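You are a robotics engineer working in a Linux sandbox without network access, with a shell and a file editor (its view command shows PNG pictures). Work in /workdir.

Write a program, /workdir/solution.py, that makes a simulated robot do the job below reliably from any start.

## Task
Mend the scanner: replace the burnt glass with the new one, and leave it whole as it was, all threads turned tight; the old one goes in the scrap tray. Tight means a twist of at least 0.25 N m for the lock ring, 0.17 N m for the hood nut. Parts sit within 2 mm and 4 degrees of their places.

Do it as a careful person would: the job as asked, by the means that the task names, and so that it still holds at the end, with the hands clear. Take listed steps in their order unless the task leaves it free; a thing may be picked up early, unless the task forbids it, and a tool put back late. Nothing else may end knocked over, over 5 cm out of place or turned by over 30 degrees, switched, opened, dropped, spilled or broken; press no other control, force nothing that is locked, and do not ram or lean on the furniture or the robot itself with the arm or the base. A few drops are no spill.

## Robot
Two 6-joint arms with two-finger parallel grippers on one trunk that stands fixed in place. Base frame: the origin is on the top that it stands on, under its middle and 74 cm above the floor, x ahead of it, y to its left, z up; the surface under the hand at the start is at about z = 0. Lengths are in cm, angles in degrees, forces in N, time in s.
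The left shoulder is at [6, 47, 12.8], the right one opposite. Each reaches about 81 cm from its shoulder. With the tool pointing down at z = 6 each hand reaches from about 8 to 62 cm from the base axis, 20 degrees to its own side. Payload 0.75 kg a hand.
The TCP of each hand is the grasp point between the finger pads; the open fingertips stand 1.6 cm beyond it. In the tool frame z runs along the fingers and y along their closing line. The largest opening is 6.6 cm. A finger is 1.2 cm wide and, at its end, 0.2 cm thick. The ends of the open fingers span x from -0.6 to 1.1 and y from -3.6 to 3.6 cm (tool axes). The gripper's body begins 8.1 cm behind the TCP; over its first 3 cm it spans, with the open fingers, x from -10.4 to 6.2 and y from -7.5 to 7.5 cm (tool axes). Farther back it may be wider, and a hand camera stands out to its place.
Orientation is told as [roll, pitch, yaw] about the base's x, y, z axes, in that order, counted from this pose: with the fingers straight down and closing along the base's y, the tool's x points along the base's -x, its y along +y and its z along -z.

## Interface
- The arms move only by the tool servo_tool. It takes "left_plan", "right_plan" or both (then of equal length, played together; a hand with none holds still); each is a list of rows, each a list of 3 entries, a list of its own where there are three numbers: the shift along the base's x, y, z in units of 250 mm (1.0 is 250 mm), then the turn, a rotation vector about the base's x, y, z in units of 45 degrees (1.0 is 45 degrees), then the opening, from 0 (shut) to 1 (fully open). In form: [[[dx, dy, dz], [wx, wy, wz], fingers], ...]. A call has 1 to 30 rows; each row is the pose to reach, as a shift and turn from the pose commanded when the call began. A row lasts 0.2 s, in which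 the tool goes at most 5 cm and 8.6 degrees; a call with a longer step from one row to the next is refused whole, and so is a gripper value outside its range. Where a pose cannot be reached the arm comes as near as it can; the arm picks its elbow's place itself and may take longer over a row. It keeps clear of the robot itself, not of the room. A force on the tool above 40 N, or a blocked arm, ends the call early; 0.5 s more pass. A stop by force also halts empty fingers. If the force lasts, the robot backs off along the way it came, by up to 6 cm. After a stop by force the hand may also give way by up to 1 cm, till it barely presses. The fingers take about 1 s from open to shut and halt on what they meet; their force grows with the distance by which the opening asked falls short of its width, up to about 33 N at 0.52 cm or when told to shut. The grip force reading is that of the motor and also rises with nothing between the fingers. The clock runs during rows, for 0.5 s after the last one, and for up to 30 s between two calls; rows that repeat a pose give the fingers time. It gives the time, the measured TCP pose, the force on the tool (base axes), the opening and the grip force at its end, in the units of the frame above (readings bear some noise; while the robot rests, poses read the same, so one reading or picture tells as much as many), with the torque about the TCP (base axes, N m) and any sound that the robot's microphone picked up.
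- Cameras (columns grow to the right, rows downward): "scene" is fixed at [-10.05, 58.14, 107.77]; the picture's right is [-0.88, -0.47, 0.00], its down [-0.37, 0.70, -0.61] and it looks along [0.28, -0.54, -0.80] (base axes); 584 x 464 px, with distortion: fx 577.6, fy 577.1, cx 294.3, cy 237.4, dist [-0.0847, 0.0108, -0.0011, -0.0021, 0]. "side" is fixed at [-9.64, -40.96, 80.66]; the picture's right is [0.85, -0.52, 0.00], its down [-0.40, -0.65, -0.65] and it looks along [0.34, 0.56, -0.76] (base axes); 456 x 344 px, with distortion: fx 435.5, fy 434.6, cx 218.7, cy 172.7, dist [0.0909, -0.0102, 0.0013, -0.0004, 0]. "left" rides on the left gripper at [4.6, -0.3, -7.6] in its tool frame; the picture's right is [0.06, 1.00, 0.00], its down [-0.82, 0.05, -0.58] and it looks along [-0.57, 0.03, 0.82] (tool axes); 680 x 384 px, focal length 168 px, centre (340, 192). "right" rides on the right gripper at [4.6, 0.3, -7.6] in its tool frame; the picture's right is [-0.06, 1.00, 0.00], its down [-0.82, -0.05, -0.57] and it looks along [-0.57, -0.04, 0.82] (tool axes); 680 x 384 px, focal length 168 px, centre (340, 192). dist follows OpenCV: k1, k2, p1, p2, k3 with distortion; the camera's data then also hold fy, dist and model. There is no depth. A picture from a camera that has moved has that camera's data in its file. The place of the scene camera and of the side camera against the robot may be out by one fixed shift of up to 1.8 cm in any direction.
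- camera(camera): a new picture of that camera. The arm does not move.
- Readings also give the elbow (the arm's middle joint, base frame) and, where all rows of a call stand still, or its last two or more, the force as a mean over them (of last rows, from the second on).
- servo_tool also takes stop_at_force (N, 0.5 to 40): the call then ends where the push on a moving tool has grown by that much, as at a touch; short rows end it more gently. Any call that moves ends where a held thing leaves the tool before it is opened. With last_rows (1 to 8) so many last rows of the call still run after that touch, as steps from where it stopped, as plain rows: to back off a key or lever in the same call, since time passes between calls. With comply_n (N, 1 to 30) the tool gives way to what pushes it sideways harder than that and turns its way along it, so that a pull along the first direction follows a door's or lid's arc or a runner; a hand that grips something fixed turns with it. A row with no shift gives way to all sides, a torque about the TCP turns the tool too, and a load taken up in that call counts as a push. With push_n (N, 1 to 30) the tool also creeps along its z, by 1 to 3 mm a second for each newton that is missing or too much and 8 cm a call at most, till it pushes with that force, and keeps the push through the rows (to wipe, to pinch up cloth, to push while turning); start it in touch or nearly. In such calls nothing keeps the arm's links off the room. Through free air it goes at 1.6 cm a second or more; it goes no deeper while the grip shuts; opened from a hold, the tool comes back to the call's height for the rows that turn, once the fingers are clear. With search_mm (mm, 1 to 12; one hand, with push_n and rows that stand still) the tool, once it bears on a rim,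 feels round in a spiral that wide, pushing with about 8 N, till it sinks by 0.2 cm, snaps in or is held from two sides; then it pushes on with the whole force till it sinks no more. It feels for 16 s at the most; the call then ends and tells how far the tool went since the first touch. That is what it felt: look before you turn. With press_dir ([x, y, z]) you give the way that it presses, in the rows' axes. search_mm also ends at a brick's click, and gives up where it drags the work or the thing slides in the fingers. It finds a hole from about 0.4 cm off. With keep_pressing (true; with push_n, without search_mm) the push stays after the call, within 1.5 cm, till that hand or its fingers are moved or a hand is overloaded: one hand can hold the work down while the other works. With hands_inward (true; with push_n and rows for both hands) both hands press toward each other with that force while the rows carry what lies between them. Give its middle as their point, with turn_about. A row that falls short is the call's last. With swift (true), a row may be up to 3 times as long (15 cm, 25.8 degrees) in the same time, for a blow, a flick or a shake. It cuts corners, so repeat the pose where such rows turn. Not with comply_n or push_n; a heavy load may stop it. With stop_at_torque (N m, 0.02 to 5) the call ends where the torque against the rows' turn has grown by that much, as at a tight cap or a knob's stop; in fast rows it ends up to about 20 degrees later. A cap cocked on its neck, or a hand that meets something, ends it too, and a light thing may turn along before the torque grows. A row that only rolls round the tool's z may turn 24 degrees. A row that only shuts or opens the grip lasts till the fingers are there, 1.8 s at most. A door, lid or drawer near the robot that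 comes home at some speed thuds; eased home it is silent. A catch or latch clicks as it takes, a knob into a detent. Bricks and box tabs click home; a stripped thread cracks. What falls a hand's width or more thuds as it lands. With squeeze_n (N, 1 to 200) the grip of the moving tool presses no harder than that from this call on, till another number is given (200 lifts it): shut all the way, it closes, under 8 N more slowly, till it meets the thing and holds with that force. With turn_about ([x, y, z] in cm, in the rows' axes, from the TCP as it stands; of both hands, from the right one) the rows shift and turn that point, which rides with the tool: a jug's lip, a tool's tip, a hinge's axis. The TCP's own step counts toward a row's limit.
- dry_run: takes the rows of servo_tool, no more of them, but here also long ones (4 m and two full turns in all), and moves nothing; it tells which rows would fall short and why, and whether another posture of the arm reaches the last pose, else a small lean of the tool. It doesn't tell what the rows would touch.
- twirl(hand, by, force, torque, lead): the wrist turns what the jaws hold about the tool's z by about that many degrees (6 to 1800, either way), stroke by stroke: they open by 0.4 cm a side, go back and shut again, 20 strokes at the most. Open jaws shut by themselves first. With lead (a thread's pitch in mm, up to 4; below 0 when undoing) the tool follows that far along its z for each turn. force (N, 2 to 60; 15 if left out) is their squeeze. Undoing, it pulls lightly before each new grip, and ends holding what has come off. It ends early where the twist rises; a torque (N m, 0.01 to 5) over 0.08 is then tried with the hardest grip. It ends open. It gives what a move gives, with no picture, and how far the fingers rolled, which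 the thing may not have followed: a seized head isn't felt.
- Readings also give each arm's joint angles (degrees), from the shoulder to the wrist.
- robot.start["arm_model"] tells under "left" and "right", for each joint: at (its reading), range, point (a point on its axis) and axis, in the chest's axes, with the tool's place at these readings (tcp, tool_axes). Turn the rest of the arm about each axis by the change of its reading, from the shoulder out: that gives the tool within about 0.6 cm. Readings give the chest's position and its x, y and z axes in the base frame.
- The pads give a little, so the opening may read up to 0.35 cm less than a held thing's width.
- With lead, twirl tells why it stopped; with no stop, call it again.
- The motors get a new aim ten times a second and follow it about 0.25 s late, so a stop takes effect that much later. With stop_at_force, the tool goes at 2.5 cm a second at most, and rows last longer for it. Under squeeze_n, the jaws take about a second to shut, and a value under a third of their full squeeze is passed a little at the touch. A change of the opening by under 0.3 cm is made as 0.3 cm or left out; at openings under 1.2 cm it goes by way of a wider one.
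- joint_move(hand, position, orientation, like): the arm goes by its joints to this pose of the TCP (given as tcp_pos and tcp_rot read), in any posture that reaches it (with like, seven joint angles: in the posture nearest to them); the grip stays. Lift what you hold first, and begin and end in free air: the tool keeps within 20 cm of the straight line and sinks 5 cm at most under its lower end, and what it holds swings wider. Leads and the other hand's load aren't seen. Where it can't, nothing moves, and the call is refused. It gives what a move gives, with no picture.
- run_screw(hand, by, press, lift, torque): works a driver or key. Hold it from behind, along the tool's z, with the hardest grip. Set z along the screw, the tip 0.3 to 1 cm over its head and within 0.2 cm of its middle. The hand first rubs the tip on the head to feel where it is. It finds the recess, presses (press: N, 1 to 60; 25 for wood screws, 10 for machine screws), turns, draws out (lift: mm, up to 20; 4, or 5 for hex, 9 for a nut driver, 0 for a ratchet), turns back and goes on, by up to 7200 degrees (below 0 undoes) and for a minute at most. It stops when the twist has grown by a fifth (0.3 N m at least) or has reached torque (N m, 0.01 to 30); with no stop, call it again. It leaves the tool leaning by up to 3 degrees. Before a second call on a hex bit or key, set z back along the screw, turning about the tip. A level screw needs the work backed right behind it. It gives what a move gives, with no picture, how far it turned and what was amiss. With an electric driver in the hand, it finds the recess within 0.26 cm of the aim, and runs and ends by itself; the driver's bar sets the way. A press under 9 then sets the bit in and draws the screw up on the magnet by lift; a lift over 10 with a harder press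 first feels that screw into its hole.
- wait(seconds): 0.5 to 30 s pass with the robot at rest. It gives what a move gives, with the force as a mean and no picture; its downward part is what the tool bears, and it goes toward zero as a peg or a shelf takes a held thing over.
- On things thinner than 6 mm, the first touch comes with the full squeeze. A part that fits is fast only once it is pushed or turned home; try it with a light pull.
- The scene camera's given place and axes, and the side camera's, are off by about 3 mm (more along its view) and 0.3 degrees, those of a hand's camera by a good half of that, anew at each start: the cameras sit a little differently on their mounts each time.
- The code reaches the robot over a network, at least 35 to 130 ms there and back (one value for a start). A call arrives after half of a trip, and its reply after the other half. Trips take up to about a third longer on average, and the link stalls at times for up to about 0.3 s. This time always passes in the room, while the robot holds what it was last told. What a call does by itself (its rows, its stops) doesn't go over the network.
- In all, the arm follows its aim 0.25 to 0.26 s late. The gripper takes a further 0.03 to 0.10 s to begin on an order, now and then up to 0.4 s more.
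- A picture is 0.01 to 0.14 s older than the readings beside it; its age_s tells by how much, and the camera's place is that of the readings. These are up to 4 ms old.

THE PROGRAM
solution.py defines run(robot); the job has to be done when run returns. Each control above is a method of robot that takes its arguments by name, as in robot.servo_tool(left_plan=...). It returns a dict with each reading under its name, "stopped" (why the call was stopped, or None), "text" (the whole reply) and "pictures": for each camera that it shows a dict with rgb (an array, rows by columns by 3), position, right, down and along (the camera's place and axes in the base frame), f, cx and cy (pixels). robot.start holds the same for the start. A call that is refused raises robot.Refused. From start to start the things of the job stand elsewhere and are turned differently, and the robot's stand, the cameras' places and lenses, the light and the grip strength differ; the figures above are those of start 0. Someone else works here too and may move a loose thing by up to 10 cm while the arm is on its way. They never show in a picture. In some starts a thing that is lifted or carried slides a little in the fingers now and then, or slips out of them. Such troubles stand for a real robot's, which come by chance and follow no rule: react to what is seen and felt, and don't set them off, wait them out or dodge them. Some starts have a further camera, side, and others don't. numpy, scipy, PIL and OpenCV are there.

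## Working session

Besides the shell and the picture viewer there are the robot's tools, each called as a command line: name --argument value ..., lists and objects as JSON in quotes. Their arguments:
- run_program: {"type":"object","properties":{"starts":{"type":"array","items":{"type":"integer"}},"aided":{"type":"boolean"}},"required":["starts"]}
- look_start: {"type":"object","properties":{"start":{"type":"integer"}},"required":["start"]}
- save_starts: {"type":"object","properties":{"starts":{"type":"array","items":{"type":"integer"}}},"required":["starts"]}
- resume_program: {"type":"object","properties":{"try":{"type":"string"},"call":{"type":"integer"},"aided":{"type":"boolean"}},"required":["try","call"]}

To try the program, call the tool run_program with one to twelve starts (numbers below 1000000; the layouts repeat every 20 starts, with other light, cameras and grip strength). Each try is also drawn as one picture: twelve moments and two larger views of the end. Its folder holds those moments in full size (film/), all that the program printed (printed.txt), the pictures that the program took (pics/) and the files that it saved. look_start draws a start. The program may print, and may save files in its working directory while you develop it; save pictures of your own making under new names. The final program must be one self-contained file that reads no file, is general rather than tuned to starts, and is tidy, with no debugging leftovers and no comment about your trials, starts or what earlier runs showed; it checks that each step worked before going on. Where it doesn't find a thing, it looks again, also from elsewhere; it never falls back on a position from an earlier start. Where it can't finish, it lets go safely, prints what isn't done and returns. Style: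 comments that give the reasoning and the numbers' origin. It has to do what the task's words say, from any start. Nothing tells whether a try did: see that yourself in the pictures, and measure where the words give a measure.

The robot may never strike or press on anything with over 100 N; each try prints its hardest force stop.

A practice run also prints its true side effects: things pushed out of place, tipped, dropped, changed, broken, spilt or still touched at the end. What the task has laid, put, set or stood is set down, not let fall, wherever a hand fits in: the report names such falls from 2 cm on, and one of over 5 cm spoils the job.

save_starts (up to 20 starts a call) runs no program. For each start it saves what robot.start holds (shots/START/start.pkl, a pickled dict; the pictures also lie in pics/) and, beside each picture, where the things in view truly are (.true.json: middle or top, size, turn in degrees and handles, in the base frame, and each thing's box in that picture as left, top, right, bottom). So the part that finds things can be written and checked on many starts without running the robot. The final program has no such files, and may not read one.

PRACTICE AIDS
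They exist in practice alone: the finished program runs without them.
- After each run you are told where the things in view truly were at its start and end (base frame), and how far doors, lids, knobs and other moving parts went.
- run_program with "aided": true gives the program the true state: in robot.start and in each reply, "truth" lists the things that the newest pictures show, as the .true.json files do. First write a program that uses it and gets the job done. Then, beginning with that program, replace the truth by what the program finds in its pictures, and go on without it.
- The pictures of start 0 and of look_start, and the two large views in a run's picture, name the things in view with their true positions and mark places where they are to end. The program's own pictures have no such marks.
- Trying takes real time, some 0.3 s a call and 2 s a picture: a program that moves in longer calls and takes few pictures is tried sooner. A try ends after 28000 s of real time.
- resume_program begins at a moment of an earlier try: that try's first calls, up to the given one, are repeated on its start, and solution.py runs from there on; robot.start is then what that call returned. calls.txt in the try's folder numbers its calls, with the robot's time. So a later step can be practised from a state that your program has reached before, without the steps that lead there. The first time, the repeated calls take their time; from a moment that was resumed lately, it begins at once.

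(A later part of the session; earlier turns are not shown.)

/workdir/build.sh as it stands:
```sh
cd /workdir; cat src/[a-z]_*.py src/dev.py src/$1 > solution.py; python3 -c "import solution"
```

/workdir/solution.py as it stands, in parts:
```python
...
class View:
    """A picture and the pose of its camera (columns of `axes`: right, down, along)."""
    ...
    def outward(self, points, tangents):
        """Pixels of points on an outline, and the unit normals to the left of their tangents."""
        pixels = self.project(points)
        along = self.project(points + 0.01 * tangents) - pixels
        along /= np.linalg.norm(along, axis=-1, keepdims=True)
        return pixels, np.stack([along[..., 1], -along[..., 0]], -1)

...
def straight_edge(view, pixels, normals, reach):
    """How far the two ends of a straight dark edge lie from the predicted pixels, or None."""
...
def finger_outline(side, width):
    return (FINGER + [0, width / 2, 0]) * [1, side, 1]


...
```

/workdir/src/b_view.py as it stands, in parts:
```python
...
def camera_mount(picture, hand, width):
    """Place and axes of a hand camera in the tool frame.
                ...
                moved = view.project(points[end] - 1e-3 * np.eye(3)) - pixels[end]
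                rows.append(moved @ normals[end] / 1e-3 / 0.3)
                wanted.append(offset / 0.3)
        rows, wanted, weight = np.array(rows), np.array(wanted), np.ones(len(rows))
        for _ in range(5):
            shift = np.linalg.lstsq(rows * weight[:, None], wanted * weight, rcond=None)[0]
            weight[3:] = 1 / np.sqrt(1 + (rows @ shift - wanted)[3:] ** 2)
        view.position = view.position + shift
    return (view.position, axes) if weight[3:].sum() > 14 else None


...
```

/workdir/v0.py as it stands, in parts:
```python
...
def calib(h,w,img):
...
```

```bash
cd /workdir && cat src/c_arm.py src/d_survey.py src/dev.py src/e2.py
```

```text
class Arm:
    """One arm.  It keeps its command in joint angles and makes up for the joints' friction."""

    # A moving joint trails its command by about this much (low ends of measured values,
    # since too much would overshoot).
    FRICTION = np.array([0.22, 0.6, 0.6, 0.1, 0.15, 0.3])

    def __init__(self, robot, hand, survey):
        self.robot, self.hand, self.survey = robot, hand, survey
        start = robot.start
        self.chain = Chain(start["arm_model"][hand], np.array(start["chest position"]), start["chest axes"])
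        self.mount = None
        self.opening = start[hand + "_gripper_width"]
        self.load = np.zeros(6)               # the share of the command that friction is holding back
        self.q = None
        self.note(start)
        self.command = self.chain.inverse(self.read_tcp, spin(round(yaw_of(self.read_axes) / 5) * 5) @ DOWN, self.q)
        self.sag = self.command - self.q

    def note(self, reply):
        get = lambda name: np.array(reply[f"{self.hand}_{name}"])
        self.read_tcp = get("tcp_pos")
        self.read_axes = Rotation.from_euler("xyz", get("tcp_rot"), degrees=True).as_matrix() @ DOWN
        self.force, self.torque = get("wrist_force"), get("wrist_torque")
        self.width = float(get("gripper_width"))
        before, q = self.q, get("joint angles")[Chain.REAL]
        # The pose is read more finely than the joint angles.
        fine = self.chain.inverse(self.read_tcp, self.read_axes, q)
        self.q = q if fine is None else fine
        if before is not None:
            self.survey.moved(self.hand, self.q - before)

    def pose(self):
        """True TCP and tool axes, as far as the pictures have told."""
        return self.chain.forward(self.q + self.survey.offsets(self.hand))[:2]

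    def look(self):
        picture = self.robot.camera(camera=self.hand)["pictures"][self.hand]
        if self.mount is None:
            self.mount = camera_mount(picture, self.hand, self.width)
        if self.mount is None:
            raise Trouble(f"the {self.hand} camera does not show its fingers")
        tcp, axes = self.pose()
        view = View(picture, tcp + axes @ self.mount[0], axes @ self.mount[1])
        view.hidden = finger_mask(picture, self.mount, self.width)
        return view

    def send(self, commands, openings=None, **options):
        """Play joint commands, one a row."""
        openings = [self.opening] * len(commands) if openings is None else openings
        for first in range(0, len(commands), 30):
            tcp, axes, _ = self.chain.forward(self.command)
            rows = []
            for command, opening in zip(commands[first:first + 30], openings[first:first + 30]):
                to, to_axes, _ = self.chain.forward(command)
                rows.append([list((to - tcp) / 25), list(rotvec(to_axes @ axes.T) / 45), min(opening / FULL_OPEN, 1.0)])
                self.load = np.clip(self.load + command - self.command, -self.FRICTION, self.FRICTION)
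                self.command, self.opening = np.array(command), opening
            reply = self.robot.servo_tool(**{self.hand + "_plan": rows}, **options)
            self.note(reply)
            if reply["stopped"]:
                raise Trouble(reply["stopped"])
        return reply

    def follow(self, path, opening=None):
        """Go through joint angles (as read), leading each joint by its friction."""
        self.sag = self.command - self.q - self.load
        commands, load, before = [], self.load, self.q
        for q in path:
            moving = np.abs(q - before) > 0.02
            load = np.where(moving, np.sign(q - before) * self.FRICTION, load)
            before = np.where(moving, q, before)
            commands.append(q + self.sag + load)
        commands.append(commands[-1])
        self.send(commands, None if opening is None else [opening] * len(commands))

    def joints_for(self, tcp, axes, near=None):
        """Joint angles (as read) that truly give a pose, or None."""
        offsets = self.survey.offsets(self.hand)
        q = self.chain.inverse(tcp, axes, (self.q if near is None else near) + offsets)
        return None if q is None else q - offsets

    def roll_for(self, tcp, yaw):
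        """The wrist's roll at a heading: the shoulder's pan takes the rest."""
        away = np.asarray(tcp)[:2] - self.chain.shoulder[:2]
        return wrap(yaw - np.degrees(np.arctan2(away[1], away[0]))) * self.roll_sense

    @property
    def roll_sense(self):
        return np.sign(self.chain.axes[5, 2])

    def move(self, tcp, axes, opening=None, speed=4.0):
        """Go straight to a pose, starting and ending gently, the way round that the wrist allows."""
        now, now_axes = self.pose()
        turn = (self.roll_for(tcp, yaw_of(axes)) - self.roll_for(now, yaw_of(now_axes))) * self.roll_sense
        turn += wrap(yaw_of(axes) - yaw_of(now_axes) - turn)
        lean = rotvec(axes @ (spin(turn) @ now_axes).T)
        count = int(np.ceil(1.5 * max(length(tcp - now) / speed, (abs(turn) + length(lean)) / 7.0, 0.6)))
        path = [self.q]
        for t in np.arange(1, count + 1) / count:
            t = t * t * (3 - 2 * t)
            path.append(self.joints_for(now + t * (tcp - now), rot(t * lean) @ spin(t * turn) @ now_axes, path[-1]))
            if path[-1] is None:
                raise Trouble(f"the {self.hand} arm is too short")
        self.follow(path[1:], opening)

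    def settle(self, point, axes, tip=np.zeros(3), within=0.04, height=0.1, lean=0.7, tries=8):
        """Bring a point of the tool (`tip`) to a place, with the tool's axes about as given.

        The big joints stick and then jump by a millimetre, so the last correction is left
        to the wrist, at the price of a slight lean."""
        scale = 1 / np.array([within, within, height, lean, lean, 0.5])
        for _ in range(tries):
            tcp, now_axes, jacobian = self.chain.forward(self.q + self.survey.offsets(self.hand))
            lever = now_axes @ tip
            jacobian[:3] += np.radians(np.cross(jacobian[3:].T, lever)).T
            error = np.r_[point - tcp - lever, rotvec(axes @ now_axes.T)] * scale
            if np.abs(error).max() < 1:
                return True
            for joints in ([3, 4, 5], [0, 3, 4, 5], [1, 2, 3, 4, 5], [0, 1, 2, 3, 4, 5]):
                effect = jacobian[:, joints] * scale[:, None]
                stress = np.array([5, 5, 1, 1, 1, 1])
                step = np.zeros(6)
                step[joints] = np.linalg.lstsq(effect * stress[:, None], error * stress, rcond=None)[0]
                if np.abs(error - effect @ step[joints]).max() < 0.8:
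                    break
            self.follow([self.q + step])
        return False

    def grip(self, opening, **options):
        self.send([self.command] * 2, [opening] * 2, **options)

    def relax(self):
        """Take all push out of the command; friction keeps the arm where it is."""
        self.send([self.q + self.sag])
        self.load = np.zeros(6)

    def rise(self, height):
        """The change of the joints that lifts the tool by a little."""
        return np.linalg.solve(self.chain.forward(self.q + self.survey.offsets(self.hand))[2], [0, 0, height, 0, 0, 0])

    def stroke(self, angle, rise=0.0, opening=None, pace=23.0):
        """Roll the wrist, counter-clockwise from above for a positive angle, while rising."""
        change = self.rise(rise)
        change[5] += angle * self.roll_sense
        count = int(np.ceil(abs(angle) / pace))
        commands = [self.command] * (opening is not None) + [self.command + change * k / count for k in range(1, count + 1)]
        self.send(commands, None if opening is None else [opening] * len(commands))


class Survey:
    """A Kalman filter for the scanner's place and the errors of the joint readings.

    The scanner is screwed to the table and its black top is a sharp rectangle.  Each
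    picture of it tells where the hand truly is; a fixed offset in each joint carries
    that over to other poses."""

    def __init__(self):
        self.state = np.zeros(15)             # scanner x, y, yaw; six offsets left; six right
        joints = [1.0, 1.0, 1.0, 2.5, 2.5, 2.0]
        self.cov = np.diag(np.array([2.0, 2.0, 4.0] + joints + joints) ** 2)

    def span(self, hand):
        return slice(3, 9) if hand == "left" else slice(9, 15)

    def offsets(self, hand):
        return self.state[self.span(hand)]

    def moved(self, hand, change):
        """Play in the gears and the sag of the links let the offsets wander as the arm moves."""
        change = np.abs(change)
        wander = np.array([0.04, 0.04, 0.04, 0.15, 0.15, 0.15]) ** 2 * (np.minimum(change, 1.0) + change.max() / 40)
        span = self.span(hand)
        self.cov[span, span] += np.diag(wander)

    @property
    def yaw(self):
        return self.state[2]

    def place(self, points):
        """Points of the scanner's frame in the base frame."""
        return np.asarray(points, float) @ spin(self.yaw).T + [self.state[0], self.state[1], 0.0]

    def aim(self, view, arm, state):
        """Set a view's camera pose, in the scanner's frame, for a state."""
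        tcp, axes, _ = arm.chain.forward(arm.q + state[self.span(arm.hand)])
        back = spin(-state[2])
        view.position = back @ (tcp + axes @ arm.mount[0] - [state[0], state[1], 0.0])
        view.axes = back @ axes @ arm.mount[1]

    @staticmethod
    def plate_edges(view, solids):
        """The stretches of the top's four edges that a view (in the scanner's frame) shows."""
        hidden = view.hidden.copy()
        for solid in solids:
            view.cover(hidden, solid)
        hidden = cv2.dilate(hidden, np.ones((7, 7), np.uint8)).astype(np.float32)
        hidden[:4] = hidden[-4:] = hidden[:, :4] = hidden[:, -4:] = 1
        corners = np.array([[-1, -1, 1], [1, -1, 1], [1, 1, 1], [-1, 1, 1]]) * [PLATE_X, PLATE_Y, PLATE_Z]
        for a, b in zip(corners, np.roll(corners, -1, 0)):
            tangent = (b - a) / length(b - a)
            points = a + np.arange(0.3, length(b - a) - 0.29, 0.2)[:, None] * tangent
            beyond = (view.position - a) @ np.cross(tangent, UP)
            if beyond > 0:                    # seen from outside, the black ends at the plate's lower edge
                points = points - PLATE_THICK * UP
            points = points[sample(hidden, view.project(points))[:, 0] == 0]
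            # A side wall that shows as a mere sliver blurs into the edge.
            if len(points) >= 8:
                yield points, -tangent, 1.0 if -0.4 < beyond < 1.2 else 0.2

    def update(self, view, arm, solids, reaches=(5, 2)):
        """Correct the state from a hand's view.  `solids` are what stands on the plate.

        Gives the number of edges that agreed; the view gets its corrected pose."""
        state, used = self.state.copy(), [0, 1, 2, *range(15)[self.span(arm.hand)]]
        cov, agreed = self.cov, 0
        for reach in reaches:
            self.aim(view, arm, state)
            ends, targets, normals, noise = [], [], [], []
            for points, tangent, blur in self.plate_edges(view, solids):
                pixels, normal = view.outward(points, tangent)
                edge = straight_edge(view, pixels, normal, reach)
                for end, offset in zip((0, -1), edge[0] if edge else ()):
                    ends.append(points[end])
                    targets.append(pixels[end] + offset * normal[end])
                    normals.append(normal[end])
                    noise.append(np.hypot(blur, 0.8 / np.sqrt(edge[1])))
            if not ends:
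                state, cov, agreed = self.state, self.cov, 0
                break
            ends, noise = np.array(ends), np.array(noise)

            def misfit(trial):
                self.aim(view, arm, trial)
                return ((targets - view.project(ends)) * normals).sum(1)

            spread = noise
            for _ in range(3):
                error, slope = misfit(state), np.zeros((len(ends), 15))
                for k in used:
                    slope[:, k] = (error - misfit(state + 1e-3 * np.eye(15)[k])) / 1e-3
                gain = self.cov @ slope.T @ np.linalg.inv(slope @ self.cov @ slope.T + np.diag(spread ** 2))
                state = self.state + gain @ (error + slope @ (state - self.state))
                cov = self.cov - gain @ slope @ self.cov
                error = misfit(state)
                spread = noise * np.sqrt(1 + (error / noise / 2) ** 4)   # a false edge loses its say
            agreed = int((np.abs(error) < 2.5 * noise).reshape(-1, 2).all(1).sum())
        self.state, self.cov = state, (cov + cov.T) / 2
        tcp, axes = arm.pose()
        view.position, view.axes = tcp + axes @ arm.mount[0], axes @ arm.mount[1]
        return agreed


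import pickle, time
class Rec:
    """development recorder"""
    def __init__(s,robot):
        s._r=robot;s.start=robot.start;s.Refused=robot.Refused;s.n=0;s.log=[];s.truth=robot.start.get('truth');s.f=open('log.txt','w');s.t=robot.start.get('t',0);s.last=robot.start
    def say(s,*a):
        print(s.n,*[np.round(x,2) if isinstance(x,(np.ndarray,float)) else x for x in a],file=s.f,flush=True)
    def __getattr__(s,name):
        def f(**k):
            r=getattr(s._r,name)(**k);s.n+=1
            if name=='camera': s.truth=r.get('truth')
            if 't' in r: s.t=r['t'];s.last=r
            ex=[l for l in r['text'].split('\n') if not l.startswith(('left','right','chest','t:','taken'))]
            if ex and name!='dry_run': s.say('!!',name,ex)
            s.log.append((name,k,{a:b for a,b in r.items() if a not in('text','pictures')}))
            return r
        return f
    def tr(s,*names):
        return [(t['name'],t['centre'],t['yaw'],t['tilt']) for t in s.truth or [] if 'centre' in t and t['name'] in names]
def st(R,a,*tag):
    p,ax=a.pose();R.say(*tag,a.hand[0],p,Rotation.from_matrix(ax@DOWN).as_euler('xyz',degrees=True).round(1),'F',a.force,'T',a.torque[2],'w',a.width,'t',R.t)
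def keep(R,a,v,tag,**k):
    cv2.imwrite(f'p{R.n:03d}_{tag}.png',v.rgb[...,::-1].astype(np.uint8))
    pickle.dump(dict(hand=a.hand,q=a.q,mount=a.mount,width=a.width,state=a.survey.state,cov=a.survey.cov,position=v.position,axes=v.axes,truth=R.truth,chain=a.chain.__dict__,**k),open(f'p{R.n:03d}_{tag}.pkl','wb'))
def run(robot):
    R=Rec(robot)
    try: exp(R)
    finally: pickle.dump(R.log,open('log.pkl','wb'))
def cyl(c,*rs):
    return np.vstack([circle([c[0],c[1],z],r) for r,z in rs])
def exp(R):
    th={t['name']:t for t in R.truth};c=np.array(th['air hood']['centre']);c[2]=0
    S=Survey();S.state[:2]=c[:2];S.cov[:3,:3]*=1e-4
    L,Rt=Arm(R,'left',S),Arm(R,'right',S)
    sol={'hood':[cyl([0,0],(3.25,6.2),(3.25,10.3),(2.2,12.6)),np.vstack([cyl([0,y],(1.2,6.6)) for y in(-7,7)]+[cyl([0,0],(3.25,6.6))])],
      'n1':[cyl([0,7],(.6,6.6),(1.2,8.4),(1.2,9.4))],'n-1':[cyl([0,-7],(.6,6.6),(1.2,8.4),(1.2,9.4))],'ring':[cyl([0,0],(2.7,7.1),(2.7,9.6))]}
    Y=lambda y:spin(y)@DOWN
    def fix(a,tag,reaches=(5,2),names=()):
        v=a.look();n=S.update(v,a,sum(sol.values(),[]),reaches);keep(R,a,v,tag);R.say('fix',tag,n,S.offsets(a.hand),R.tr(*names))
    def pic(a,tag,*names):
        v=a.look();keep(R,a,v,tag);R.say('pic',tag,R.tr(*names))
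    def go(a,p,yaw,op=None,fine=False,**k):
        a.move(np.array(p,float),Y(yaw),op,**k)
        if fine:
            n=R.n;ok=a.settle(np.array(p,float),Y(yaw));st(R,a,'settled',ok,R.n-n)
    def unscrew(a,p,yaw,op,name,pitch=.1):
        a.relax()
        a.stroke((-160*a.roll_sense-a.q[5])*a.roll_sense);tot=0
        for i in range(12):
            a.stroke(320,pitch*320/360,opening=0);tot+=320;z=a.pose()[0][2];st(R,a,'turn',tot)
            up=a.rise(.7);a.send([a.command+up]*2);st(R,a,'  pull')
            if a.pose()[0][2]>z+.25: return
            a.send([a.command-up]);a.stroke(-320,opening=op);st(R,a,'  back')
            if name!='hood nut': pic(a,'tw',name)
        raise Trouble('not off')
    def park(a,p,yaw,z,op,name):
        go(a,[p[0],p[1],a.pose()[0][2]],yaw);go(a,[p[0],p[1],z+1],yaw,fine=True);pic(a,'park',name)
        go(a,[p[0],p[1],z-.3],yaw,speed=.4);st(R,a,'down');a.grip(op);pic(a,'let',name)
        go(a,[p[0],p[1],z+4],yaw,speed=1.5);pic(a,'left',name);go(a,[p[0],p[1],17],yaw)
    Rt.move(np.array([22,-33,24.]),Y(60));L.move(np.array([22,30,24.]),Y(-60))
    for a,s in((L,1),(Rt,-1)):
        go(a,c+[0,3*s,19],-45*s);fix(a,'cal',(16,8,4,2))
        go(a,c+[0,0,17],20*s);fix(a,'cal',(6,3,2))
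        go(a,c+[0,7*s,15],-75*s);fix(a,'cal')
        p=c+[0,7*s,12.5];go(a,p,-45*s,3.8,True);fix(a,'nut')
        p=c+[0,7*s,9.9];go(a,p,-45*s,None,True,speed=1);fix(a,'nut');a.settle(p,Y(-45*s));st(R,a,'at')
        unscrew(a,p,0,3.6,'hood nut');del sol[f'n{s}']
        p,ax=a.pose();a.move(p+[0,0,4],ax,speed=1.5);pic(a,'up','hood nut')
        go(a,c+[0,7*s,14],-45*s,None,True);fix(a,'held',names=['hood nut'])
        go(a,c+[0,7*s,12],-45*s,None,True);fix(a,'held',names=['hood nut'])
        go(a,c+[0,7*s,14],-45*s);park(a,c+[-10,9*s,0],-45*s,9.9-6.6,3.8,'hood nut')
        if s==1: go(a,[22,30,24],-60)
        else: go(a,[22,-33,24],60)
    a=L;go(a,c+[0,0,17],-30,6.6,True);fix(a,'hood')
    go(a,c+[0,0,13.1],-30,None,True,speed=1);fix(a,'hood');a.settle(c+[0,0,13.1],Y(-30));a.relax();a.grip(0);st(R,a,'hood');pic(a,'hoodheld','air hood')
    go(a,c+[0,0,14.5],-30,speed=.5);st(R,a,'up');pic(a,'hoodup','air hood');go(a,c+[0,0,18],-30,speed=1);st(R,a,'up');pic(a,'hoodup','air hood');del sol['hood']
    park(a,c+[-6,25,0],-30,13.1-6.2,6.6,'air hood')
    for p,yaw in(([0,0,17],-45),([-5,0,13],0),([0,8,13],-90),([0,0,13],-45)):
        go(a,c+p,yaw,6.6);fix(a,'ring')
    go(a,c+[0,0,9.9],-45,None,True,speed=1);fix(a,'ring');a.settle(c+[0,0,9.9],Y(-45));st(R,a,'at')
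    unscrew(a,p,0,6.6,'lock ring',.15);del sol['ring']
    p,ax=a.pose();a.move(p+[0,0,4],ax,speed=1.5);pic(a,'up','lock ring','seal ring')
    go(a,c+[0,0,14],-45,None,True);fix(a,'held',names=['lock ring'])
    park(a,c+[3,18,0],-45,9.9-7.1,6.6,'lock ring')
    sol['ring']=[cyl([0,0],(2.3,6.2),(2.3,9.3))]
    for p,yaw in(([0,0,17],-45),([-5,0,12],0),([0,7,12],-90),([0,0,12],-45)):
        go(a,c+p,yaw,6.6);fix(a,'seal')
```

```bash
cd /workdir && cat v0.py
```

```text
import numpy as np, cv2
from scipy.spatial.transform import Rotation as Rot
R0=np.diag([-1.,1,-1])
def rv(v): return Rot.from_rotvec(v,degrees=True).as_matrix()
def nominal(h):
    s=1 if h=='left' else -1
    B=np.array([[s*.0597,.9982,.0002],[-.8166,s*.0488,-.5751],[-.5741,s*.0343,.8181]]).T
    u,_,vt=np.linalg.svd(B)
    return u@vt,np.array([4.647,-s*.283,-7.594])
def proj(R,p,X):
    v=(X-p)@R
    return v[...,:2]/v[...,2:]*168.4+[339.5,191.5]
def sample(img,uv):
    sh=uv.shape[:-1]; uv=uv.reshape(-1,sh[-1],2).astype(np.float32)
    return cv2.remap(img,uv[...,0],uv[...,1],cv2.INTER_LINEAR,borderMode=cv2.BORDER_REPLICATE).reshape(*sh,-1)
def find_edges(img,uv,n,reach):
    """dark inside, outward normal n -> offset, strength"""
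    d=np.arange(-reach-2,reach+2.01,.25)
    pr=sample(img,uv[:,None]+n[:,None]*d[None,:,None])
    g=np.linalg.norm(pr[:,8:]-pr[:,:-8],axis=2)*(pr[:,8:].max(2)>pr[:,:-8].max(2))
    dd=d[4:-4]
    inside=pr[:,:-8].max(2)
    sc=g/(inside+25)*np.exp(-.5*(dd/reach)**2)
    sc[:,:4]=0;sc[:,-4:]=0
    k=sc.argmax(1); off=np.zeros(len(uv));st=np.zeros(len(uv))
    for i,j in enumerate(k):
        lo,hi=max(j-4,0),j+5
        j=lo+g[i,lo:hi].argmax()
        lo,hi=max(j-6,0),j+7
        w=np.clip(g[i,lo:hi]-.6*g[i,j],0,None)+1e-9
        off[i]=(w*dd[lo:hi]).sum()/w.sum(); st[i]=g[i,j]
    return off,st
FM=np.array([.883,.026,1.642,-.119,.006,1.59,1.569,1.871,-2.125,.56])
def finger_pts(w,m=FM):
    out=[];tn=[]
    for s in(-1,1):
        A=np.array([m[0],s*(w/2+m[1]),m[2]]);B=np.array([m[3],s*(w/2+m[4]),m[5]]);C=np.array([m[6],s*(w/2+m[7]),-2]);D=np.array([m[8],s*(w/2+m[9]),-4])
        for a,b,t in((A,B,np.linspace(.2,.8,8)),(C,A,np.linspace(.4,.93,14)),(B,D,np.linspace(.05,.8,16))):
            out.append(a+t[:,None]*(b-a));tn.append(np.tile((b-a)*.01*-s,(len(t),1)))
    return np.vstack(out),np.vstack(tn)
def normals(R,p,X,T):
    t=proj(R,p,X+T)-proj(R,p,X);t/=np.linalg.norm(t,axis=1)[:,None];return np.c_[t[:,1],-t[:,0]]
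def calib(h,w,img):
    R,p0=nominal(h);p=p0.copy();X,T=finger_pts(w)
    for reach in(8,5,3,2,2):
        uv=proj(R,p,X);n=normals(R,p,X,T);off,st=find_edges(img,uv,n,reach)
        J=np.stack([((proj(R,p+e*1e-3,X)-uv)*n).sum(1)/1e-3 for e in np.eye(3)],1);d=np.zeros(3)
        for k in range(4):
            W=np.clip(st/30,0,1)**2/(1+((J@d-off)/(reach/5))**2)/.16
            d=np.linalg.solve(J.T@(J*W[:,None])+np.eye(3)*40,J.T@(off*W)+40*(p0-p))
        p=p+d
    return R,p
def finger_mask(Rc,pc,w):
    m=np.zeros((384,680),np.uint8)
    for s in(-1,1):
        P=np.array([[.883,.03,1.64],[-.12,0,1.6],[-2.125,.56,-4],[-2.1,.5,-7],[2.2,1,-7],[2.2,5,-7],[3.35,4.3,-4.6],[3.35,1,-4.6],[1.569,1.87,-2]]);P[:,1]=s*(P[:,1]+w/2)
        uv=proj(Rc,pc,P[[0,1,2,8]]);A,B,D,C=uv
        far=A+(C-A)*2.2
        poly=[B+(D-B)*4,B,A,far,far+[s*150,-5],far+[s*600,20],far+[s*600,900]]
        cv2.fillPoly(m,[np.round(poly).astype(np.int32)],1)
    return m
def circle(c,r,n=24):
    a=np.arange(n)*2*np.pi/n
    return np.array(c)+r*np.c_[np.cos(a),np.sin(a),0*a]
def hull(m,R,p,pts):
    cv2.fillConvexPoly(m,cv2.convexHull(np.round(proj(R,p,pts)).astype(np.int32)),1)
def plate_pts(p,a=4.5,b=8.75,z=6.2,t=.5):
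    C=np.array([[-a,-b],[a,-b],[a,b],[-a,b]]);X=[];T=[];S=[]
    for i in range(4):
        u,v=C[i],C[(i+1)%4];L=np.linalg.norm(v-u);n=[17,35][i%2];s=np.linspace(.3/L,1-.3/L,n)[:,None]
        out=np.array([(v-u)[1],-(v-u)[0]])/L
        vis=(p[:2]-u)@out>0
        X.append(np.c_[u+s*(v-u),np.full(n,z-t*vis)]);T.append(np.tile(np.r_[u-v,0]/L*.01,(n,1)));S+=[i+4*vis]*n
    return np.vstack(X),np.vstack(T),np.array(S)
def track(img,R,p,mask,sig=(1,3),reaches=(14,9,6,4,3,2,2),**kw):
    R0_,p0=R.copy(),p.copy()
    for reach in reaches:
        X,T,S=plate_pts(p,**kw)
        m=mask.copy()
        hull(m,R,p,np.vstack([circle([0,0,6.2],3.25),circle([0,0,10.3],3.25),circle([0,0,12.6],2.2)]))
        hull(m,R,p,np.vstack([circle([0,0,6.6],3.25),circle([0,7,6.6],1.2),circle([0,-7,6.6],1.2)]))
        for y in(-7,7): hull(m,R,p,np.vstack([circle([0,y,6.6],.6),circle([0,y,8.4],1.2),circle([0,y,9.4],1.2)]))
        m=cv2.dilate(m,np.ones((5,5),np.uint8));m[:3]=m[-3:]=1;m[:,:3]=m[:,-3:]=1
        uv=proj(R,p,X);ok=sample(m,uv[None])[0,:,0]==0
        X,T,S,uv=X[ok],T[ok],S[ok],uv[ok]
        n=normals(R,p,X,T);off,st=find_edges(img,uv,n,reach)
        J=np.stack([((proj(rv(e[3:])@R,p+e[:3],X)-uv)*n).sum(1)/1e-3 for e in np.eye(6)*1e-3],1)
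        pri=np.diag([1/sig[0]**2]*3+[1/sig[1]**2]*3);e0=np.r_[p0-p,Rot.from_matrix(R0_@R.T).as_rotvec(degrees=True)];d=np.zeros(6)
        for k in range(6):
            W=np.clip(st/25,0,1)**2/(1+((J@d-off)/(reach/5*(3 if k==0 else 1)))**2)/.25
            H=J.T@(J*W[:,None])+pri
            d=np.linalg.solve(H,J.T@(off*W)+pri@e0)
        p=p+d[:3];R=rv(d[3:])@R
    return R,p,dict(uv=uv+off[:,None]*n,res=off-J@d,S=S,W=W,cov=np.linalg.inv(H),n=n,X=X,mask=m)
```

```bash
cd /workdir && sh build.sh e2.py; cat > tmp/d1.py <<'E'
import sys;sys.path.insert(0,'/workdir')
import pickle,numpy as np
from solution import *
s=pickle.load(open('shots/0/start.pkl','rb'))
pic=s['pictures']['left'];print({k:v for k,v in pic.items() if k!='rgb'})
s_=1;width=s['left_gripper_width']
axes = Rotation.from_matrix(np.array([[s_ * 0.0597, 0.9982, 0.0002], [-0.8166, s_ * 0.0488, -0.5751],[-0.5741, s_ * 0.0343, 0.8181]]).T).as_matrix()
drawn = np.array([4.647, -s_ * 0.283, -7.594]);print(axes,np.linalg.det(axes))
view=View(pic,drawn,axes)
for side in (-1,1):
    near, far, back, far_back = finger_outline(side, width)
    for a, b, first, last in ((near, far, 0.2, 0.8), (back, near, 0.4, 0.93), (far, far_back, 0.05, 0.8)):
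        pts=a + np.linspace(first, last, 14)[:, None] * (b - a)
        px,n=view.outward(pts,side*(a-b));print(px[[0,-1]].round(1).tolist(),n[0].round(2),straight_edge(view,px,n,8),straight_edge(view,px,-n,8))
E
python3 tmp/d1.py
```

```text
{'position': array([28.48, 12.36, 35.01]), 'right': array([-0.054 ,  0.9984,  0.0171]), 'down': array([0.8245, 0.035 , 0.5648]), 'along': array([ 0.5633,  0.0446, -0.825 ]), 'f': 168.4, 'cx': 340.0, 'cy': 192.0, 'age_s': 0.02}
[[ 5.96749156e-02 -8.16614516e-01 -5.74090269e-01]
 [ 9.98217859e-01  4.88779476e-02  3.42352519e-02]
 [ 1.03350445e-04 -5.75110145e-01  8.18075981e-01]] 0.9999999999999994
[[282.9, 153.1], [284.3, 162.9]] [ 0.99 -0.14] (array([0.57807546, 0.37989635]), np.float64(11.897652266443846)) None
[[242.8, 157.6], [278.7, 150.4]] [-0.2  -0.98] (array([0.09910425, 0.40263496]), np.float64(12.09626249863507)) None
[[283.3, 169.6], [252.2, 244.4]] [0.92 0.38] (array([0.19384629, 0.77711737]), np.float64(13.143318453091664)) None
[[396.4, 159.5], [393.8, 168.8]] [-0.96 -0.26] (array([-0.71427089, -0.74040546]), np.float64(13.833636569056146)) None
[[436.1, 168.2], [400.9, 157.4]] [ 0.29 -0.96] (array([1.00800763, 0.46408718]), np.float64(12.140846018059603)) None
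[[394.2, 175.5], [419.6, 250.7]] [-0.95  0.32] (array([-1.03385336, -1.48172499]), np.float64(13.211077200994188)) None
```

```bash
cd /workdir && sed -i 's/weight\[3:\].sum() > 14/weight[3:].sum() > 6/' src/b_view.py && sh build.sh e2.py; cat > tmp/d1.py <<'E'
import sys;sys.path.insert(0,'/workdir')
import pickle,numpy as np
from solution import *
import v0
for k in range(20):
    s=pickle.load(open(f'shots/{k}/start.pkl','rb'));o=[]
    for h in('left','right'):
        m=camera_mount(s['pictures'][h],h,s[h+'_gripper_width'])
        p=v0.calib(h,s[h+'_gripper_width'],s['pictures'][h]['rgb'].astype(np.float32))[1]
        o+=[None if m is None else m[0].round(2),None if m is None else (m[0]-p).round(3)]
    print(k,*o)
E
python3 tmp/d1.py
```

```text
0 [ 4.61 -0.32 -7.57] [ 0.001  0.001 -0.001] [ 4.54  0.31 -7.5 ] [-0.001  0.001 -0.003]
1 [ 4.96 -0.09 -7.73] [-0.002  0.001  0.007] [ 4.52 -0.04 -7.51] [-0.006  0.    -0.007]
2 [ 4.37 -0.25 -7.41] [ 0.002 -0.002 -0.001] [ 4.55  0.3  -7.45] [ 0.001  0.001 -0.007]
3 [ 4.63 -0.2  -7.51] [ 0.001 -0.002 -0.   ] [ 4.72  0.21 -7.91] [-0.005  0.003  0.029]
4 [ 4.57 -0.13 -7.67] [-0.001  0.002  0.003] [ 4.86  0.32 -7.67] [-0.007 -0.001  0.01 ]
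5 [ 4.54 -0.21 -7.6 ] [ 0.001  0.001 -0.001] [ 4.64  0.29 -7.81] [-0.005  0.002 -0.006]
6 [ 4.72 -0.2  -7.61] [ 0.    -0.007 -0.005] [ 4.5   0.42 -7.61] [-0.     0.001  0.001]
7 [ 4.81 -0.3  -7.59] [-0.003 -0.001  0.   ] [ 4.84  0.02 -7.95] [-0.001  0.002  0.001]
8 [ 4.58 -0.14 -7.61] [ 0.    -0.001 -0.001] [ 4.76  0.21 -7.81] [0.    0.    0.003]
9 [ 4.62 -0.15 -7.54] [ 0.007  0.001 -0.012] [ 4.81  0.25 -7.86] [-0.001 -0.     0.005]
10 [ 4.47 -0.23 -7.3 ] [ 0.001 -0.    -0.004] [ 4.6   0.33 -7.42] [-0.     0.001  0.004]
11 [ 4.34 -0.38 -7.4 ] [ 0.004 -0.002 -0.007] [ 4.56  0.31 -7.34] [ 0.003 -0.003 -0.006]
12 [ 4.71 -0.26 -7.61] [ 0.    -0.001  0.001] [ 4.65  0.13 -7.48] [ 0.001  0.002 -0.006]
13 [ 4.66 -0.36 -7.44] [ 0.     0.    -0.001] [ 4.88  0.14 -7.39] [-0.007  0.003 -0.008]
14 [ 4.51 -0.39 -7.71] [-0.003  0.001  0.006] [ 4.83  0.35 -7.7 ] [-0.002  0.001  0.007]
15 [ 4.77 -0.25 -7.8 ] [-0.    -0.003  0.002] [ 4.56  0.15 -7.5 ] [ 0.005 -0.008  0.004]
16 [ 4.69 -0.34 -7.74] [-0.001  0.001  0.009] [ 4.65  0.21 -7.42] [ 0.     0.    -0.002]
17 [ 4.61 -0.27 -7.59] [-0.     0.002  0.001] [ 5.02  0.3  -7.88] [-0.002  0.     0.008]
18 [ 4.78 -0.49 -7.46] [-0.004  0.003  0.009] [ 4.46  0.33 -7.42] [-0.002 -0.001 -0.   ]
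19 [ 4.49 -0.16 -7.73] [-0.002  0.003  0.01 ] [ 4.49  0.29 -7.44] [ 0.002 -0.005 -0.006]
```

run_program --starts '[0]' --aided true

```text
start 0: the program ran to its end; ended at 513 s after 362 calls; force stops 0; side effects: none; picture: runs/008_start0/film.png
truly, at the start (base frame, cm): new glass middle [37.8, 1.2, 0.8], turned -105.0 degrees; seal ring middle [24.5, 5.0, 8.8], turned -90.0 degrees; air hood middle [24.5, 5.0, 9.4], turned -90.0 degrees; lock ring middle [24.5, 5.0, 8.3], turned -90.0 degrees; hood nut middle [24.5, 12.0, 8.0], turned -90.0 degrees; hood nut middle [24.5, -2.0, 8.0], turned -90.0 degrees; burnt glass middle [24.5, 5.0, 8.0], turned -90.0 degrees; scrap tray top [23.7, -16.5, 0.4], turned -131.0 degrees; scrap tray middle [23.7, -16.5, 1.3], turned -131.0 degrees; leaflet middle [54.2, -3.1, 13.3], turned -93.0 degrees
truly, at the end (base frame, cm): new glass middle [37.8, 1.2, 0.8], turned -105.0 degrees; seal ring middle [24.5, 5.0, 8.8], turned -90.0 degrees; air hood middle [18.1, 30.1, 3.2], turned -90.0 degrees; lock ring middle [27.2, 23.2, 1.3], turned 163.0 degrees; hood nut middle [14.4, 14.1, 1.4], turned 159.0 degrees; hood nut middle [14.4, -4.4, 1.4], turned 155.0 degrees; burnt glass middle [24.5, 5.0, 8.0], turned -90.0 degrees; scrap tray top [23.7, -16.5, 0.4], turned -131.0 degrees; scrap tray middle [23.7, -16.5, 1.3], turned -131.0 degrees; leaflet middle [54.2, -3.1, 13.3], turned -93.0 degrees
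```

```bash
cd /workdir && cat lg.sh; ls runs/008_start0 | head -100 | tr '\n' ' '; grep -v "back\|pull" runs/008_start0/log.txt | cut -c1-230
```

```text
R=${1:-$(ls -d runs/* | tail -1)}; cat $R/log.txt | cut -c1-260; tail -5 $R/printed.txt
calls.txt film film.png log.pkl log.txt p004_cal.pkl p004_cal.png p006_cal.pkl p006_cal.png p008_cal.pkl p008_cal.png p018_nut.pkl p018_nut.png p028_nut.pkl p028_nut.png p070_up.pkl p070_up.png p081_held.pkl p081_held.png p091_held.pkl p091_held.png p103_park.pkl p103_park.png p106_let.pkl p106_let.png p108_left.pkl p108_left.png p112_cal.pkl p112_cal.png p114_cal.pkl p114_cal.png p116_cal.pkl p116_cal.png p126_nut.pkl p126_nut.png p136_nut.pkl p136_nut.png p174_up.pkl p174_up.png p185_held.pkl p185_held.png p195_held.pkl p195_held.png p207_park.pkl p207_park.png p210_let.pkl p210_let.png p212_left.pkl p212_left.png p224_hood.pkl p224_hood.png p234_hood.pkl p234_hood.png p244_hoodheld.pkl p244_hoodheld.png p246_hoodup.pkl p246_hoodup.png p248_hoodup.pkl p248_hoodup.png p253_park.pkl p253_park.png p256_let.pkl p256_let.png p258_left.pkl p258_left.png p261_ring.pkl p261_ring.png p263_ring.pkl p263_ring.png p265_ring.pkl p265_ring.png p267_ring.pkl p267_ring.png p277_ring.pkl p277_ring.png p292_tw.pkl p292_tw.png p297_tw.pkl p297_tw.png p302_tw.pkl p302_tw.png p307_tw.pkl p307_tw.png p312_tw.pkl p312_tw.png p317_tw.pkl p317_tw.png p322_tw.pkl p322_tw.png p326_up.pkl p326_up.png p337_held.pkl p337_held.png p348_park.pkl p348_park.png p351_let.pkl p351_let.png p353_left.pkl p353_left.png p356_seal.pkl 4 fix cal 4 [ 0.02  0.39 -0.31  1.03 -1.27  1.49] []
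6 fix cal 4 [ 0.84 -0.24  0.87 -0.23 -2.19  2.1 ] []
8 fix cal 3 [ 0.78 -0.15  0.91  0.   -2.61  2.09] []
17 settled False 8 l [24.56 12.08 12.45] [  0.2  -0.5 -45.1] F [ 1.1 -2.7 -0.3] T -0.03 w 3.81 t 27.9
18 fix nut 2 [ 0.95 -0.26  0.85 -0.12 -2.45  2.59] []
27 settled False 8 l [24.59 11.92  9.89] [  0.2   0.2 -45.1] F [-1.3  2.7  0. ] T 0.0 w 3.81 t 37.1
28 fix nut 3 [ 0.96 -0.28  0.8  -0.23 -2.4   2.53] []
36 at l [24.44 11.99  9.93] [ -0.    0.7 -45.3] F [-1.   1.1  0.5] T 0.06 w 3.81 t 44.7
39 turn 320 l [24.49 12.13 10.01] [ 0.4 -1.  99.8] F [0.1 0.2 1.8] T -0.08 w 2.22 t 51.4
43 turn 640 l [24.52 12.05 10.11] [ 0.5 -0.8 99.9] F [ 0.7 -1.6  1.1] T -0.07 w 2.26 t 60.7
47 turn 960 l [24.5  12.11 10.18] [ 0.5 -1.1 99.9] F [0.1 0.5 1.9] T -0.06 w 2.26 t 69.9
51 turn 1280 l [24.52 11.97 10.27] [ 0.3 -0.7 99.8] F [ 0.7 -0.6  0.2] T -0.07 w 2.24 t 79.3
55 turn 1600 l [24.49 12.08 10.33] [  0.5  -1.  100.2] F [0.8 0.1 2.5] T -0.06 w 2.24 t 88.8
59 turn 1920 l [24.54 12.03 10.41] [ 0.3 -0.8 99.6] F [ 1.2  1.2 -1.7] T -0.05 w 2.22 t 98.2
63 turn 2240 l [24.47 12.   10.49] [ 0.3 -0.9 99.7] F [ 1.1 -1.   1.1] T -0.03 w 2.26 t 107.4
67 turn 2560 l [24.51 12.05 10.52] [ 0.3 -0.9 99.8] F [ 0.  -0.1  0.4] T 0.0 w 2.26 t 116.6
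70 pic up [('hood nut', [24.3, 12.3, 12.7], -55.0, 2), ('hood nut', [24.5, -2.0, 8.0], -90.0, 0)]
80 settled False 8 l [24.4  12.09 14.01] [  0.1   0.4 -45. ] F [ 1.  -3.3 -0.6] T 0.06 w 2.26 t 134.5
81 fix held 2 [ 1.25 -0.12  0.66 -0.55 -2.11  3.35] [('hood nut', [24.2, 12.4, 12.1], 159.0, 1), ('hood nut', [24.5, -2.0, 8.0], -90.0, 0)]
90 settled False 8 l [24.25 12.26 11.78] [ -0.    0.7 -44.9] F [ 0.  -1.4 -0.3] T 0.05 w 2.26 t 143.1
91 fix held 3 [ 1.55 -0.04  0.52 -1.12 -2.    3.76] [('hood nut', [24.2, 12.5, 9.9], 159.0, 1), ('hood nut', [24.5, -2.0, 8.0], -90.0, 0)]
102 settled False 8 l [14.47 14.33  4.29] [  0.    0.1 -45.1] F [ 0.7 -2.9 -1.8] T 0.03 w 2.26 t 154.7
103 pic park [('hood nut', [14.4, 14.4, 2.4], 159.0, 0), ('hood nut', [24.5, -2.0, 8.0], -90.0, 0)]
104 down l [14.39 14.02  3.34] [ -0.   -0.1 -45. ] F [ 0.   4.  13.8] T -0.04 w 2.26 t 156.5
106 pic let [('hood nut', [14.4, 14.1, 1.4], 159.0, 0), ('hood nut', [24.5, -2.0, 8.0], -90.0, 0)]
108 pic left [('hood nut', [14.4, 14.1, 1.4], 159.0, 0), ('hood nut', [24.5, -2.0, 8.0], -90.0, 0)]
112 fix cal 4 [-0.37 -0.02 -0.17  0.95  0.3  -0.51] []
114 fix cal 4 [-0.24 -0.03 -0.12  0.67  0.36 -0.52] []
116 fix cal 2 [-0.28  0.15 -0.37  0.71  0.29 -0.72] []
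125 settled False 8 r [24.5  -1.87 12.81] [-0.2 -0.5 44.9] F [ 1.   1.8 -0.2] T 0.04 w 3.81 t 186.3
126 fix nut 3 [-0.22  0.26 -0.63  0.7   0.55 -0.43] []
135 settled False 8 r [24.6  -1.71 10.31] [ 0.2 -0.7 45.1] F [-0.8 -4.1 -0.6] T 0.0 w 3.81 t 195.7
136 fix nut 3 [-0.17  0.46 -0.96  0.56  0.89 -0.34] []
144 at r [24.59 -1.91 10.17] [-0.5 -0.5 44.6] F [-1.5 -3.9 -1.1] T 0.06 w 3.81 t 203.3
147 turn 320 r [24.55 -1.87 10.65] [ 4.000e-01  1.000e-01 -1.329e+02] F [-1.6 -2.2  0. ] T -0.03 w 2.24 t 209.5
151 turn 640 r [24.56 -1.85 10.72] [   0.3    0.3 -132.9] F [-0.7 -0.6  0.5] T -0.02 w 2.26 t 218.8
155 turn 960 r [24.46 -1.95 10.8 ] [ 5.000e-01 -1.000e-01 -1.324e+02] F [-1.5 -2.9 -1.8] T -0.04 w 2.24 t 228.2
159 turn 1280 r [24.51 -1.85 10.86] [ 4.000e-01  1.000e-01 -1.327e+02] F [-1.5 -0.8 -1.3] T -0.06 w 2.24 t 237.6
163 turn 1600 r [24.6  -1.76 10.95] [   0.3    0.2 -133.2] F [-1.   0.4 -2.6] T -0.01 w 2.24 t 247.0
167 turn 1920 r [24.43 -1.95 10.87] [   0.5   -0.3 -132.8] F [-0.4 -1.5  0.2] T -0.07 w 2.22 t 256.6
171 turn 2240 r [24.49 -1.9  10.86] [   0.6   -0.3 -132.9] F [-0.8 -0.4 -0.5] T -0.01 w 2.24 t 265.7
174 pic up [('hood nut', [14.4, 14.1, 1.4], 159.0, 0), ('hood nut', [24.6, -1.9, 12.7], -22.0, 1)]
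184 settled False 8 r [24.42 -2.14 13.93] [ 0.4 -0.  45.1] F [ 0.7  4.  -1.4] T -0.05 w 2.22 t 285.2
185 fix held 3 [-0.15  0.45 -0.68  0.56  0.57 -0.38] [('hood nut', [14.4, 14.1, 1.4], 159.0, 0), ('hood nut', [24.3, -2.3, 11.6], 155.0, 1)]
194 settled False 8 r [24.45 -2.2  11.71] [-0.1  0.  45. ] F [ 2.1  4.  -0.3] T -0.03 w 2.22 t 293.8
195 fix held 3 [ 0.06  0.48 -0.89  0.16  0.74 -0.12] [('hood nut', [14.4, 14.1, 1.4], 159.0, 0), ('hood nut', [24.4, -2.4, 9.6], 155.0, 0)]
206 settled False 8 r [14.59 -4.08  4.36] [ 0.1  0.3 44.9] F [ 0.2 -1.8 -0.1] T 0.05 w 2.22 t 305.4
207 pic park [('hood nut', [14.4, 14.1, 1.4], 159.0, 0), ('hood nut', [14.5, -4.3, 2.2], 155.0, 1)]
208 down r [14.47 -4.18  3.59] [-0.2 -0.2 44.8] F [-0.1 -3.3 14.9] T -0.01 w 2.24 t 307.4
210 pic let [('hood nut', [14.4, 14.1, 1.4], 159.0, 0), ('hood nut', [14.4, -4.4, 1.4], 155.0, 0)]
212 pic left [('hood nut', [14.4, 14.1, 1.4], 159.0, 0), ('hood nut', [14.4, -4.4, 1.4], 155.0, 0)]
223 settled False 8 l [24.49  4.82 17.38] [ -0.2  -0.3 -30.1] F [-1.9  2.8 -1.9] T 0.06 w 6.54 t 326.1
224 fix hood 4 [ 0.98 -0.13  0.68 -0.42 -2.14  2.33] []
233 settled False 8 l [24.56  4.87 13.44] [ -0.2   0.1 -29.8] F [ 0.6 -0.4 -1.4] T -0.04 w 6.54 t 336.0
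234 fix hood 4 [ 0.97 -0.36  1.02 -0.47 -2.45  2.3 ] []
243 hood l [24.51  5.01 13.02] [ -0.1   0.1 -29.9] F [ 0.4 -0.4  0.5] T 0.04 w 4.13 t 344.8
244 pic hoodheld [('air hood', [24.5, 5.0, 9.4], -90.0, 0)]
245 up l [24.49  5.   14.19] [  0.1   0.5 -29.9] F [-0.3 -0.7 -2.9] T -0.04 w 4.13 t 346.6
246 pic hoodup [('air hood', [24.5, 5.0, 10.6], -90.0, 1)]
247 up l [24.6   4.97 17.97] [ -0.1   0.1 -29.9] F [ 1.   0.  -3.6] T -0.03 w 4.13 t 348.6
248 pic hoodup [('air hood', [24.6, 5.0, 14.4], -90.0, 0)]
252 settled True 2 l [18.51 29.99  7.96] [  0.3   0.6 -30. ] F [-1.6  1.3 -1.9] T -0.03 w 4.13 t 355.0
253 pic park [('air hood', [18.3, 29.9, 4.6], -90.0, 1)]
254 down l [18.32 30.21  6.62] [  0.    0.2 -29.9] F [0.6 0.1 6.7] T -0.01 w 4.13 t 357.0
256 pic let [('air hood', [18.1, 30.1, 3.2], -90.0, 0)]
258 pic left [('air hood', [18.1, 30.1, 3.2], -90.0, 0)]
261 fix ring 4 [ 0.97 -0.36  1.04 -0.39 -2.5   2.26] []
263 fix ring 2 [ 0.68 -0.15  0.89 -0.29 -2.43  2.  ] []
265 fix ring 4 [ 0.73 -0.21  1.04  0.17 -2.85  1.92] []
267 fix ring 4 [ 0.76 -0.31  0.92 -0.08 -2.36  2.15] []
276 settled False 8 l [24.53  4.82 10.2 ] [ -0.   -0.2 -44.8] F [-0.2  0.7 -1.6] T 0.0 w 6.59 t 384.6
277 fix ring 4 [ 0.82 -0.36  0.99 -0.2  -2.41  2.09] []
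285 at l [24.53  5.11  9.73] [  0.2  -0.  -44.8] F [ 1.6 -3.8 -0.6] T -0.03 w 6.59 t 392.4
288 turn 320 l [24.49  5.18  9.82] [-0.3 -0.4 94.9] F [0.1 1.5 2.5] T -0.05 w 5.31 t 399.0
292 pic tw [('lock ring', [24.5, 5.0, 8.4], -131.0, 0)]
293 turn 640 l [24.5   5.15  9.88] [-0.2 -0.3 94.5] F [ 0.  -1.3 -0.1] T -0.06 w 5.31 t 408.5
297 pic tw [('lock ring', [24.5, 5.0, 8.5], -172.0, 0)]
298 turn 960 l [24.49  5.05 10.01] [-0.5 -0.1 94.6] F [ 1.2 -2.1 -0.6] T -0.12 w 5.26 t 417.8
302 pic tw [('lock ring', [24.5, 5.0, 8.6], 148.0, 0)]
303 turn 1280 l [24.46  5.18 10.11] [-0.4 -0.6 94.7] F [ 0.3 -2.1 -1.1] T -0.01 w 5.25 t 427.4
307 pic tw [('lock ring', [24.5, 5.0, 8.6], 106.0, 0)]
308 turn 1600 l [24.52  5.16 10.31] [-0.4 -0.5 94.8] F [ 0.4 -0.1  0.1] T 0.0 w 5.28 t 436.8
312 pic tw [('lock ring', [24.5, 5.0, 8.6], 64.0, 0)]
313 turn 1920 l [24.52  5.07 10.41] [-0.6 -0.3 95.1] F [ 0.1 -0.3  0. ] T -0.01 w 5.31 t 446.0
317 pic tw [('lock ring', [24.5, 5.0, 8.6], 24.0, 0)]
318 turn 2240 l [24.47  5.15 10.5 ] [-0.4 -0.4 94.6] F [ 0.2 -0.7  0. ] T -0.04 w 5.31 t 455.3
322 pic tw [('lock ring', [24.5, 5.0, 8.6], -16.0, 0)]
323 turn 2560 l [24.53  5.15 10.73] [-0.5 -0.3 94.9] F [ 0.1 -0.3 -1.7] T -0.02 w 5.3 t 464.5
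326 pic up [('seal ring', [24.5, 5.0, 8.8], -90.0, 0), ('lock ring', [24.5, 5.1, 12.7], -56.0, 5)]
336 settled False 8 l [24.51  5.08 13.91] [  0.    0.2 -45.2] F [ 1.4 -5.   0.8] T 0.0 w 5.31 t 482.1
337 fix held 4 [ 0.83 -0.37  1.05 -0.19 -2.49  2.23] [('lock ring', [24.3, 5.3, 12.0], 163.0, 4)]
347 settled False 8 l [27.31 23.12  3.82] [  0.    0.4 -45.1] F [ 2.1 -1.9 -1.4] T 0.04 w 5.31 t 493.4
348 pic park [('lock ring', [27.1, 23.3, 2.0], 163.0, 4)]
349 down l [27.42 22.99  2.99] [ -0.1   0.1 -45.2] F [-2.7  3.6 19. ] T -0.04 w 5.3 t 495.4
351 pic let [('lock ring', [27.2, 23.2, 1.3], 163.0, 0)]
353 pic left [('lock ring', [27.2, 23.2, 1.3], 163.0, 0)]
356 fix seal 4 [ 0.86 -0.34  0.98 -0.22 -2.44  2.26] []
358 fix seal 2 [ 0.48 -0.06  0.67  0.01 -2.2   1.79] []
360 fix seal 4 [ 0.6  -0.11  0.9   0.38 -2.7   1.68] []
362 fix seal 4 [ 0.69 -0.26  0.84  0.08 -2.34  1.95] []
```

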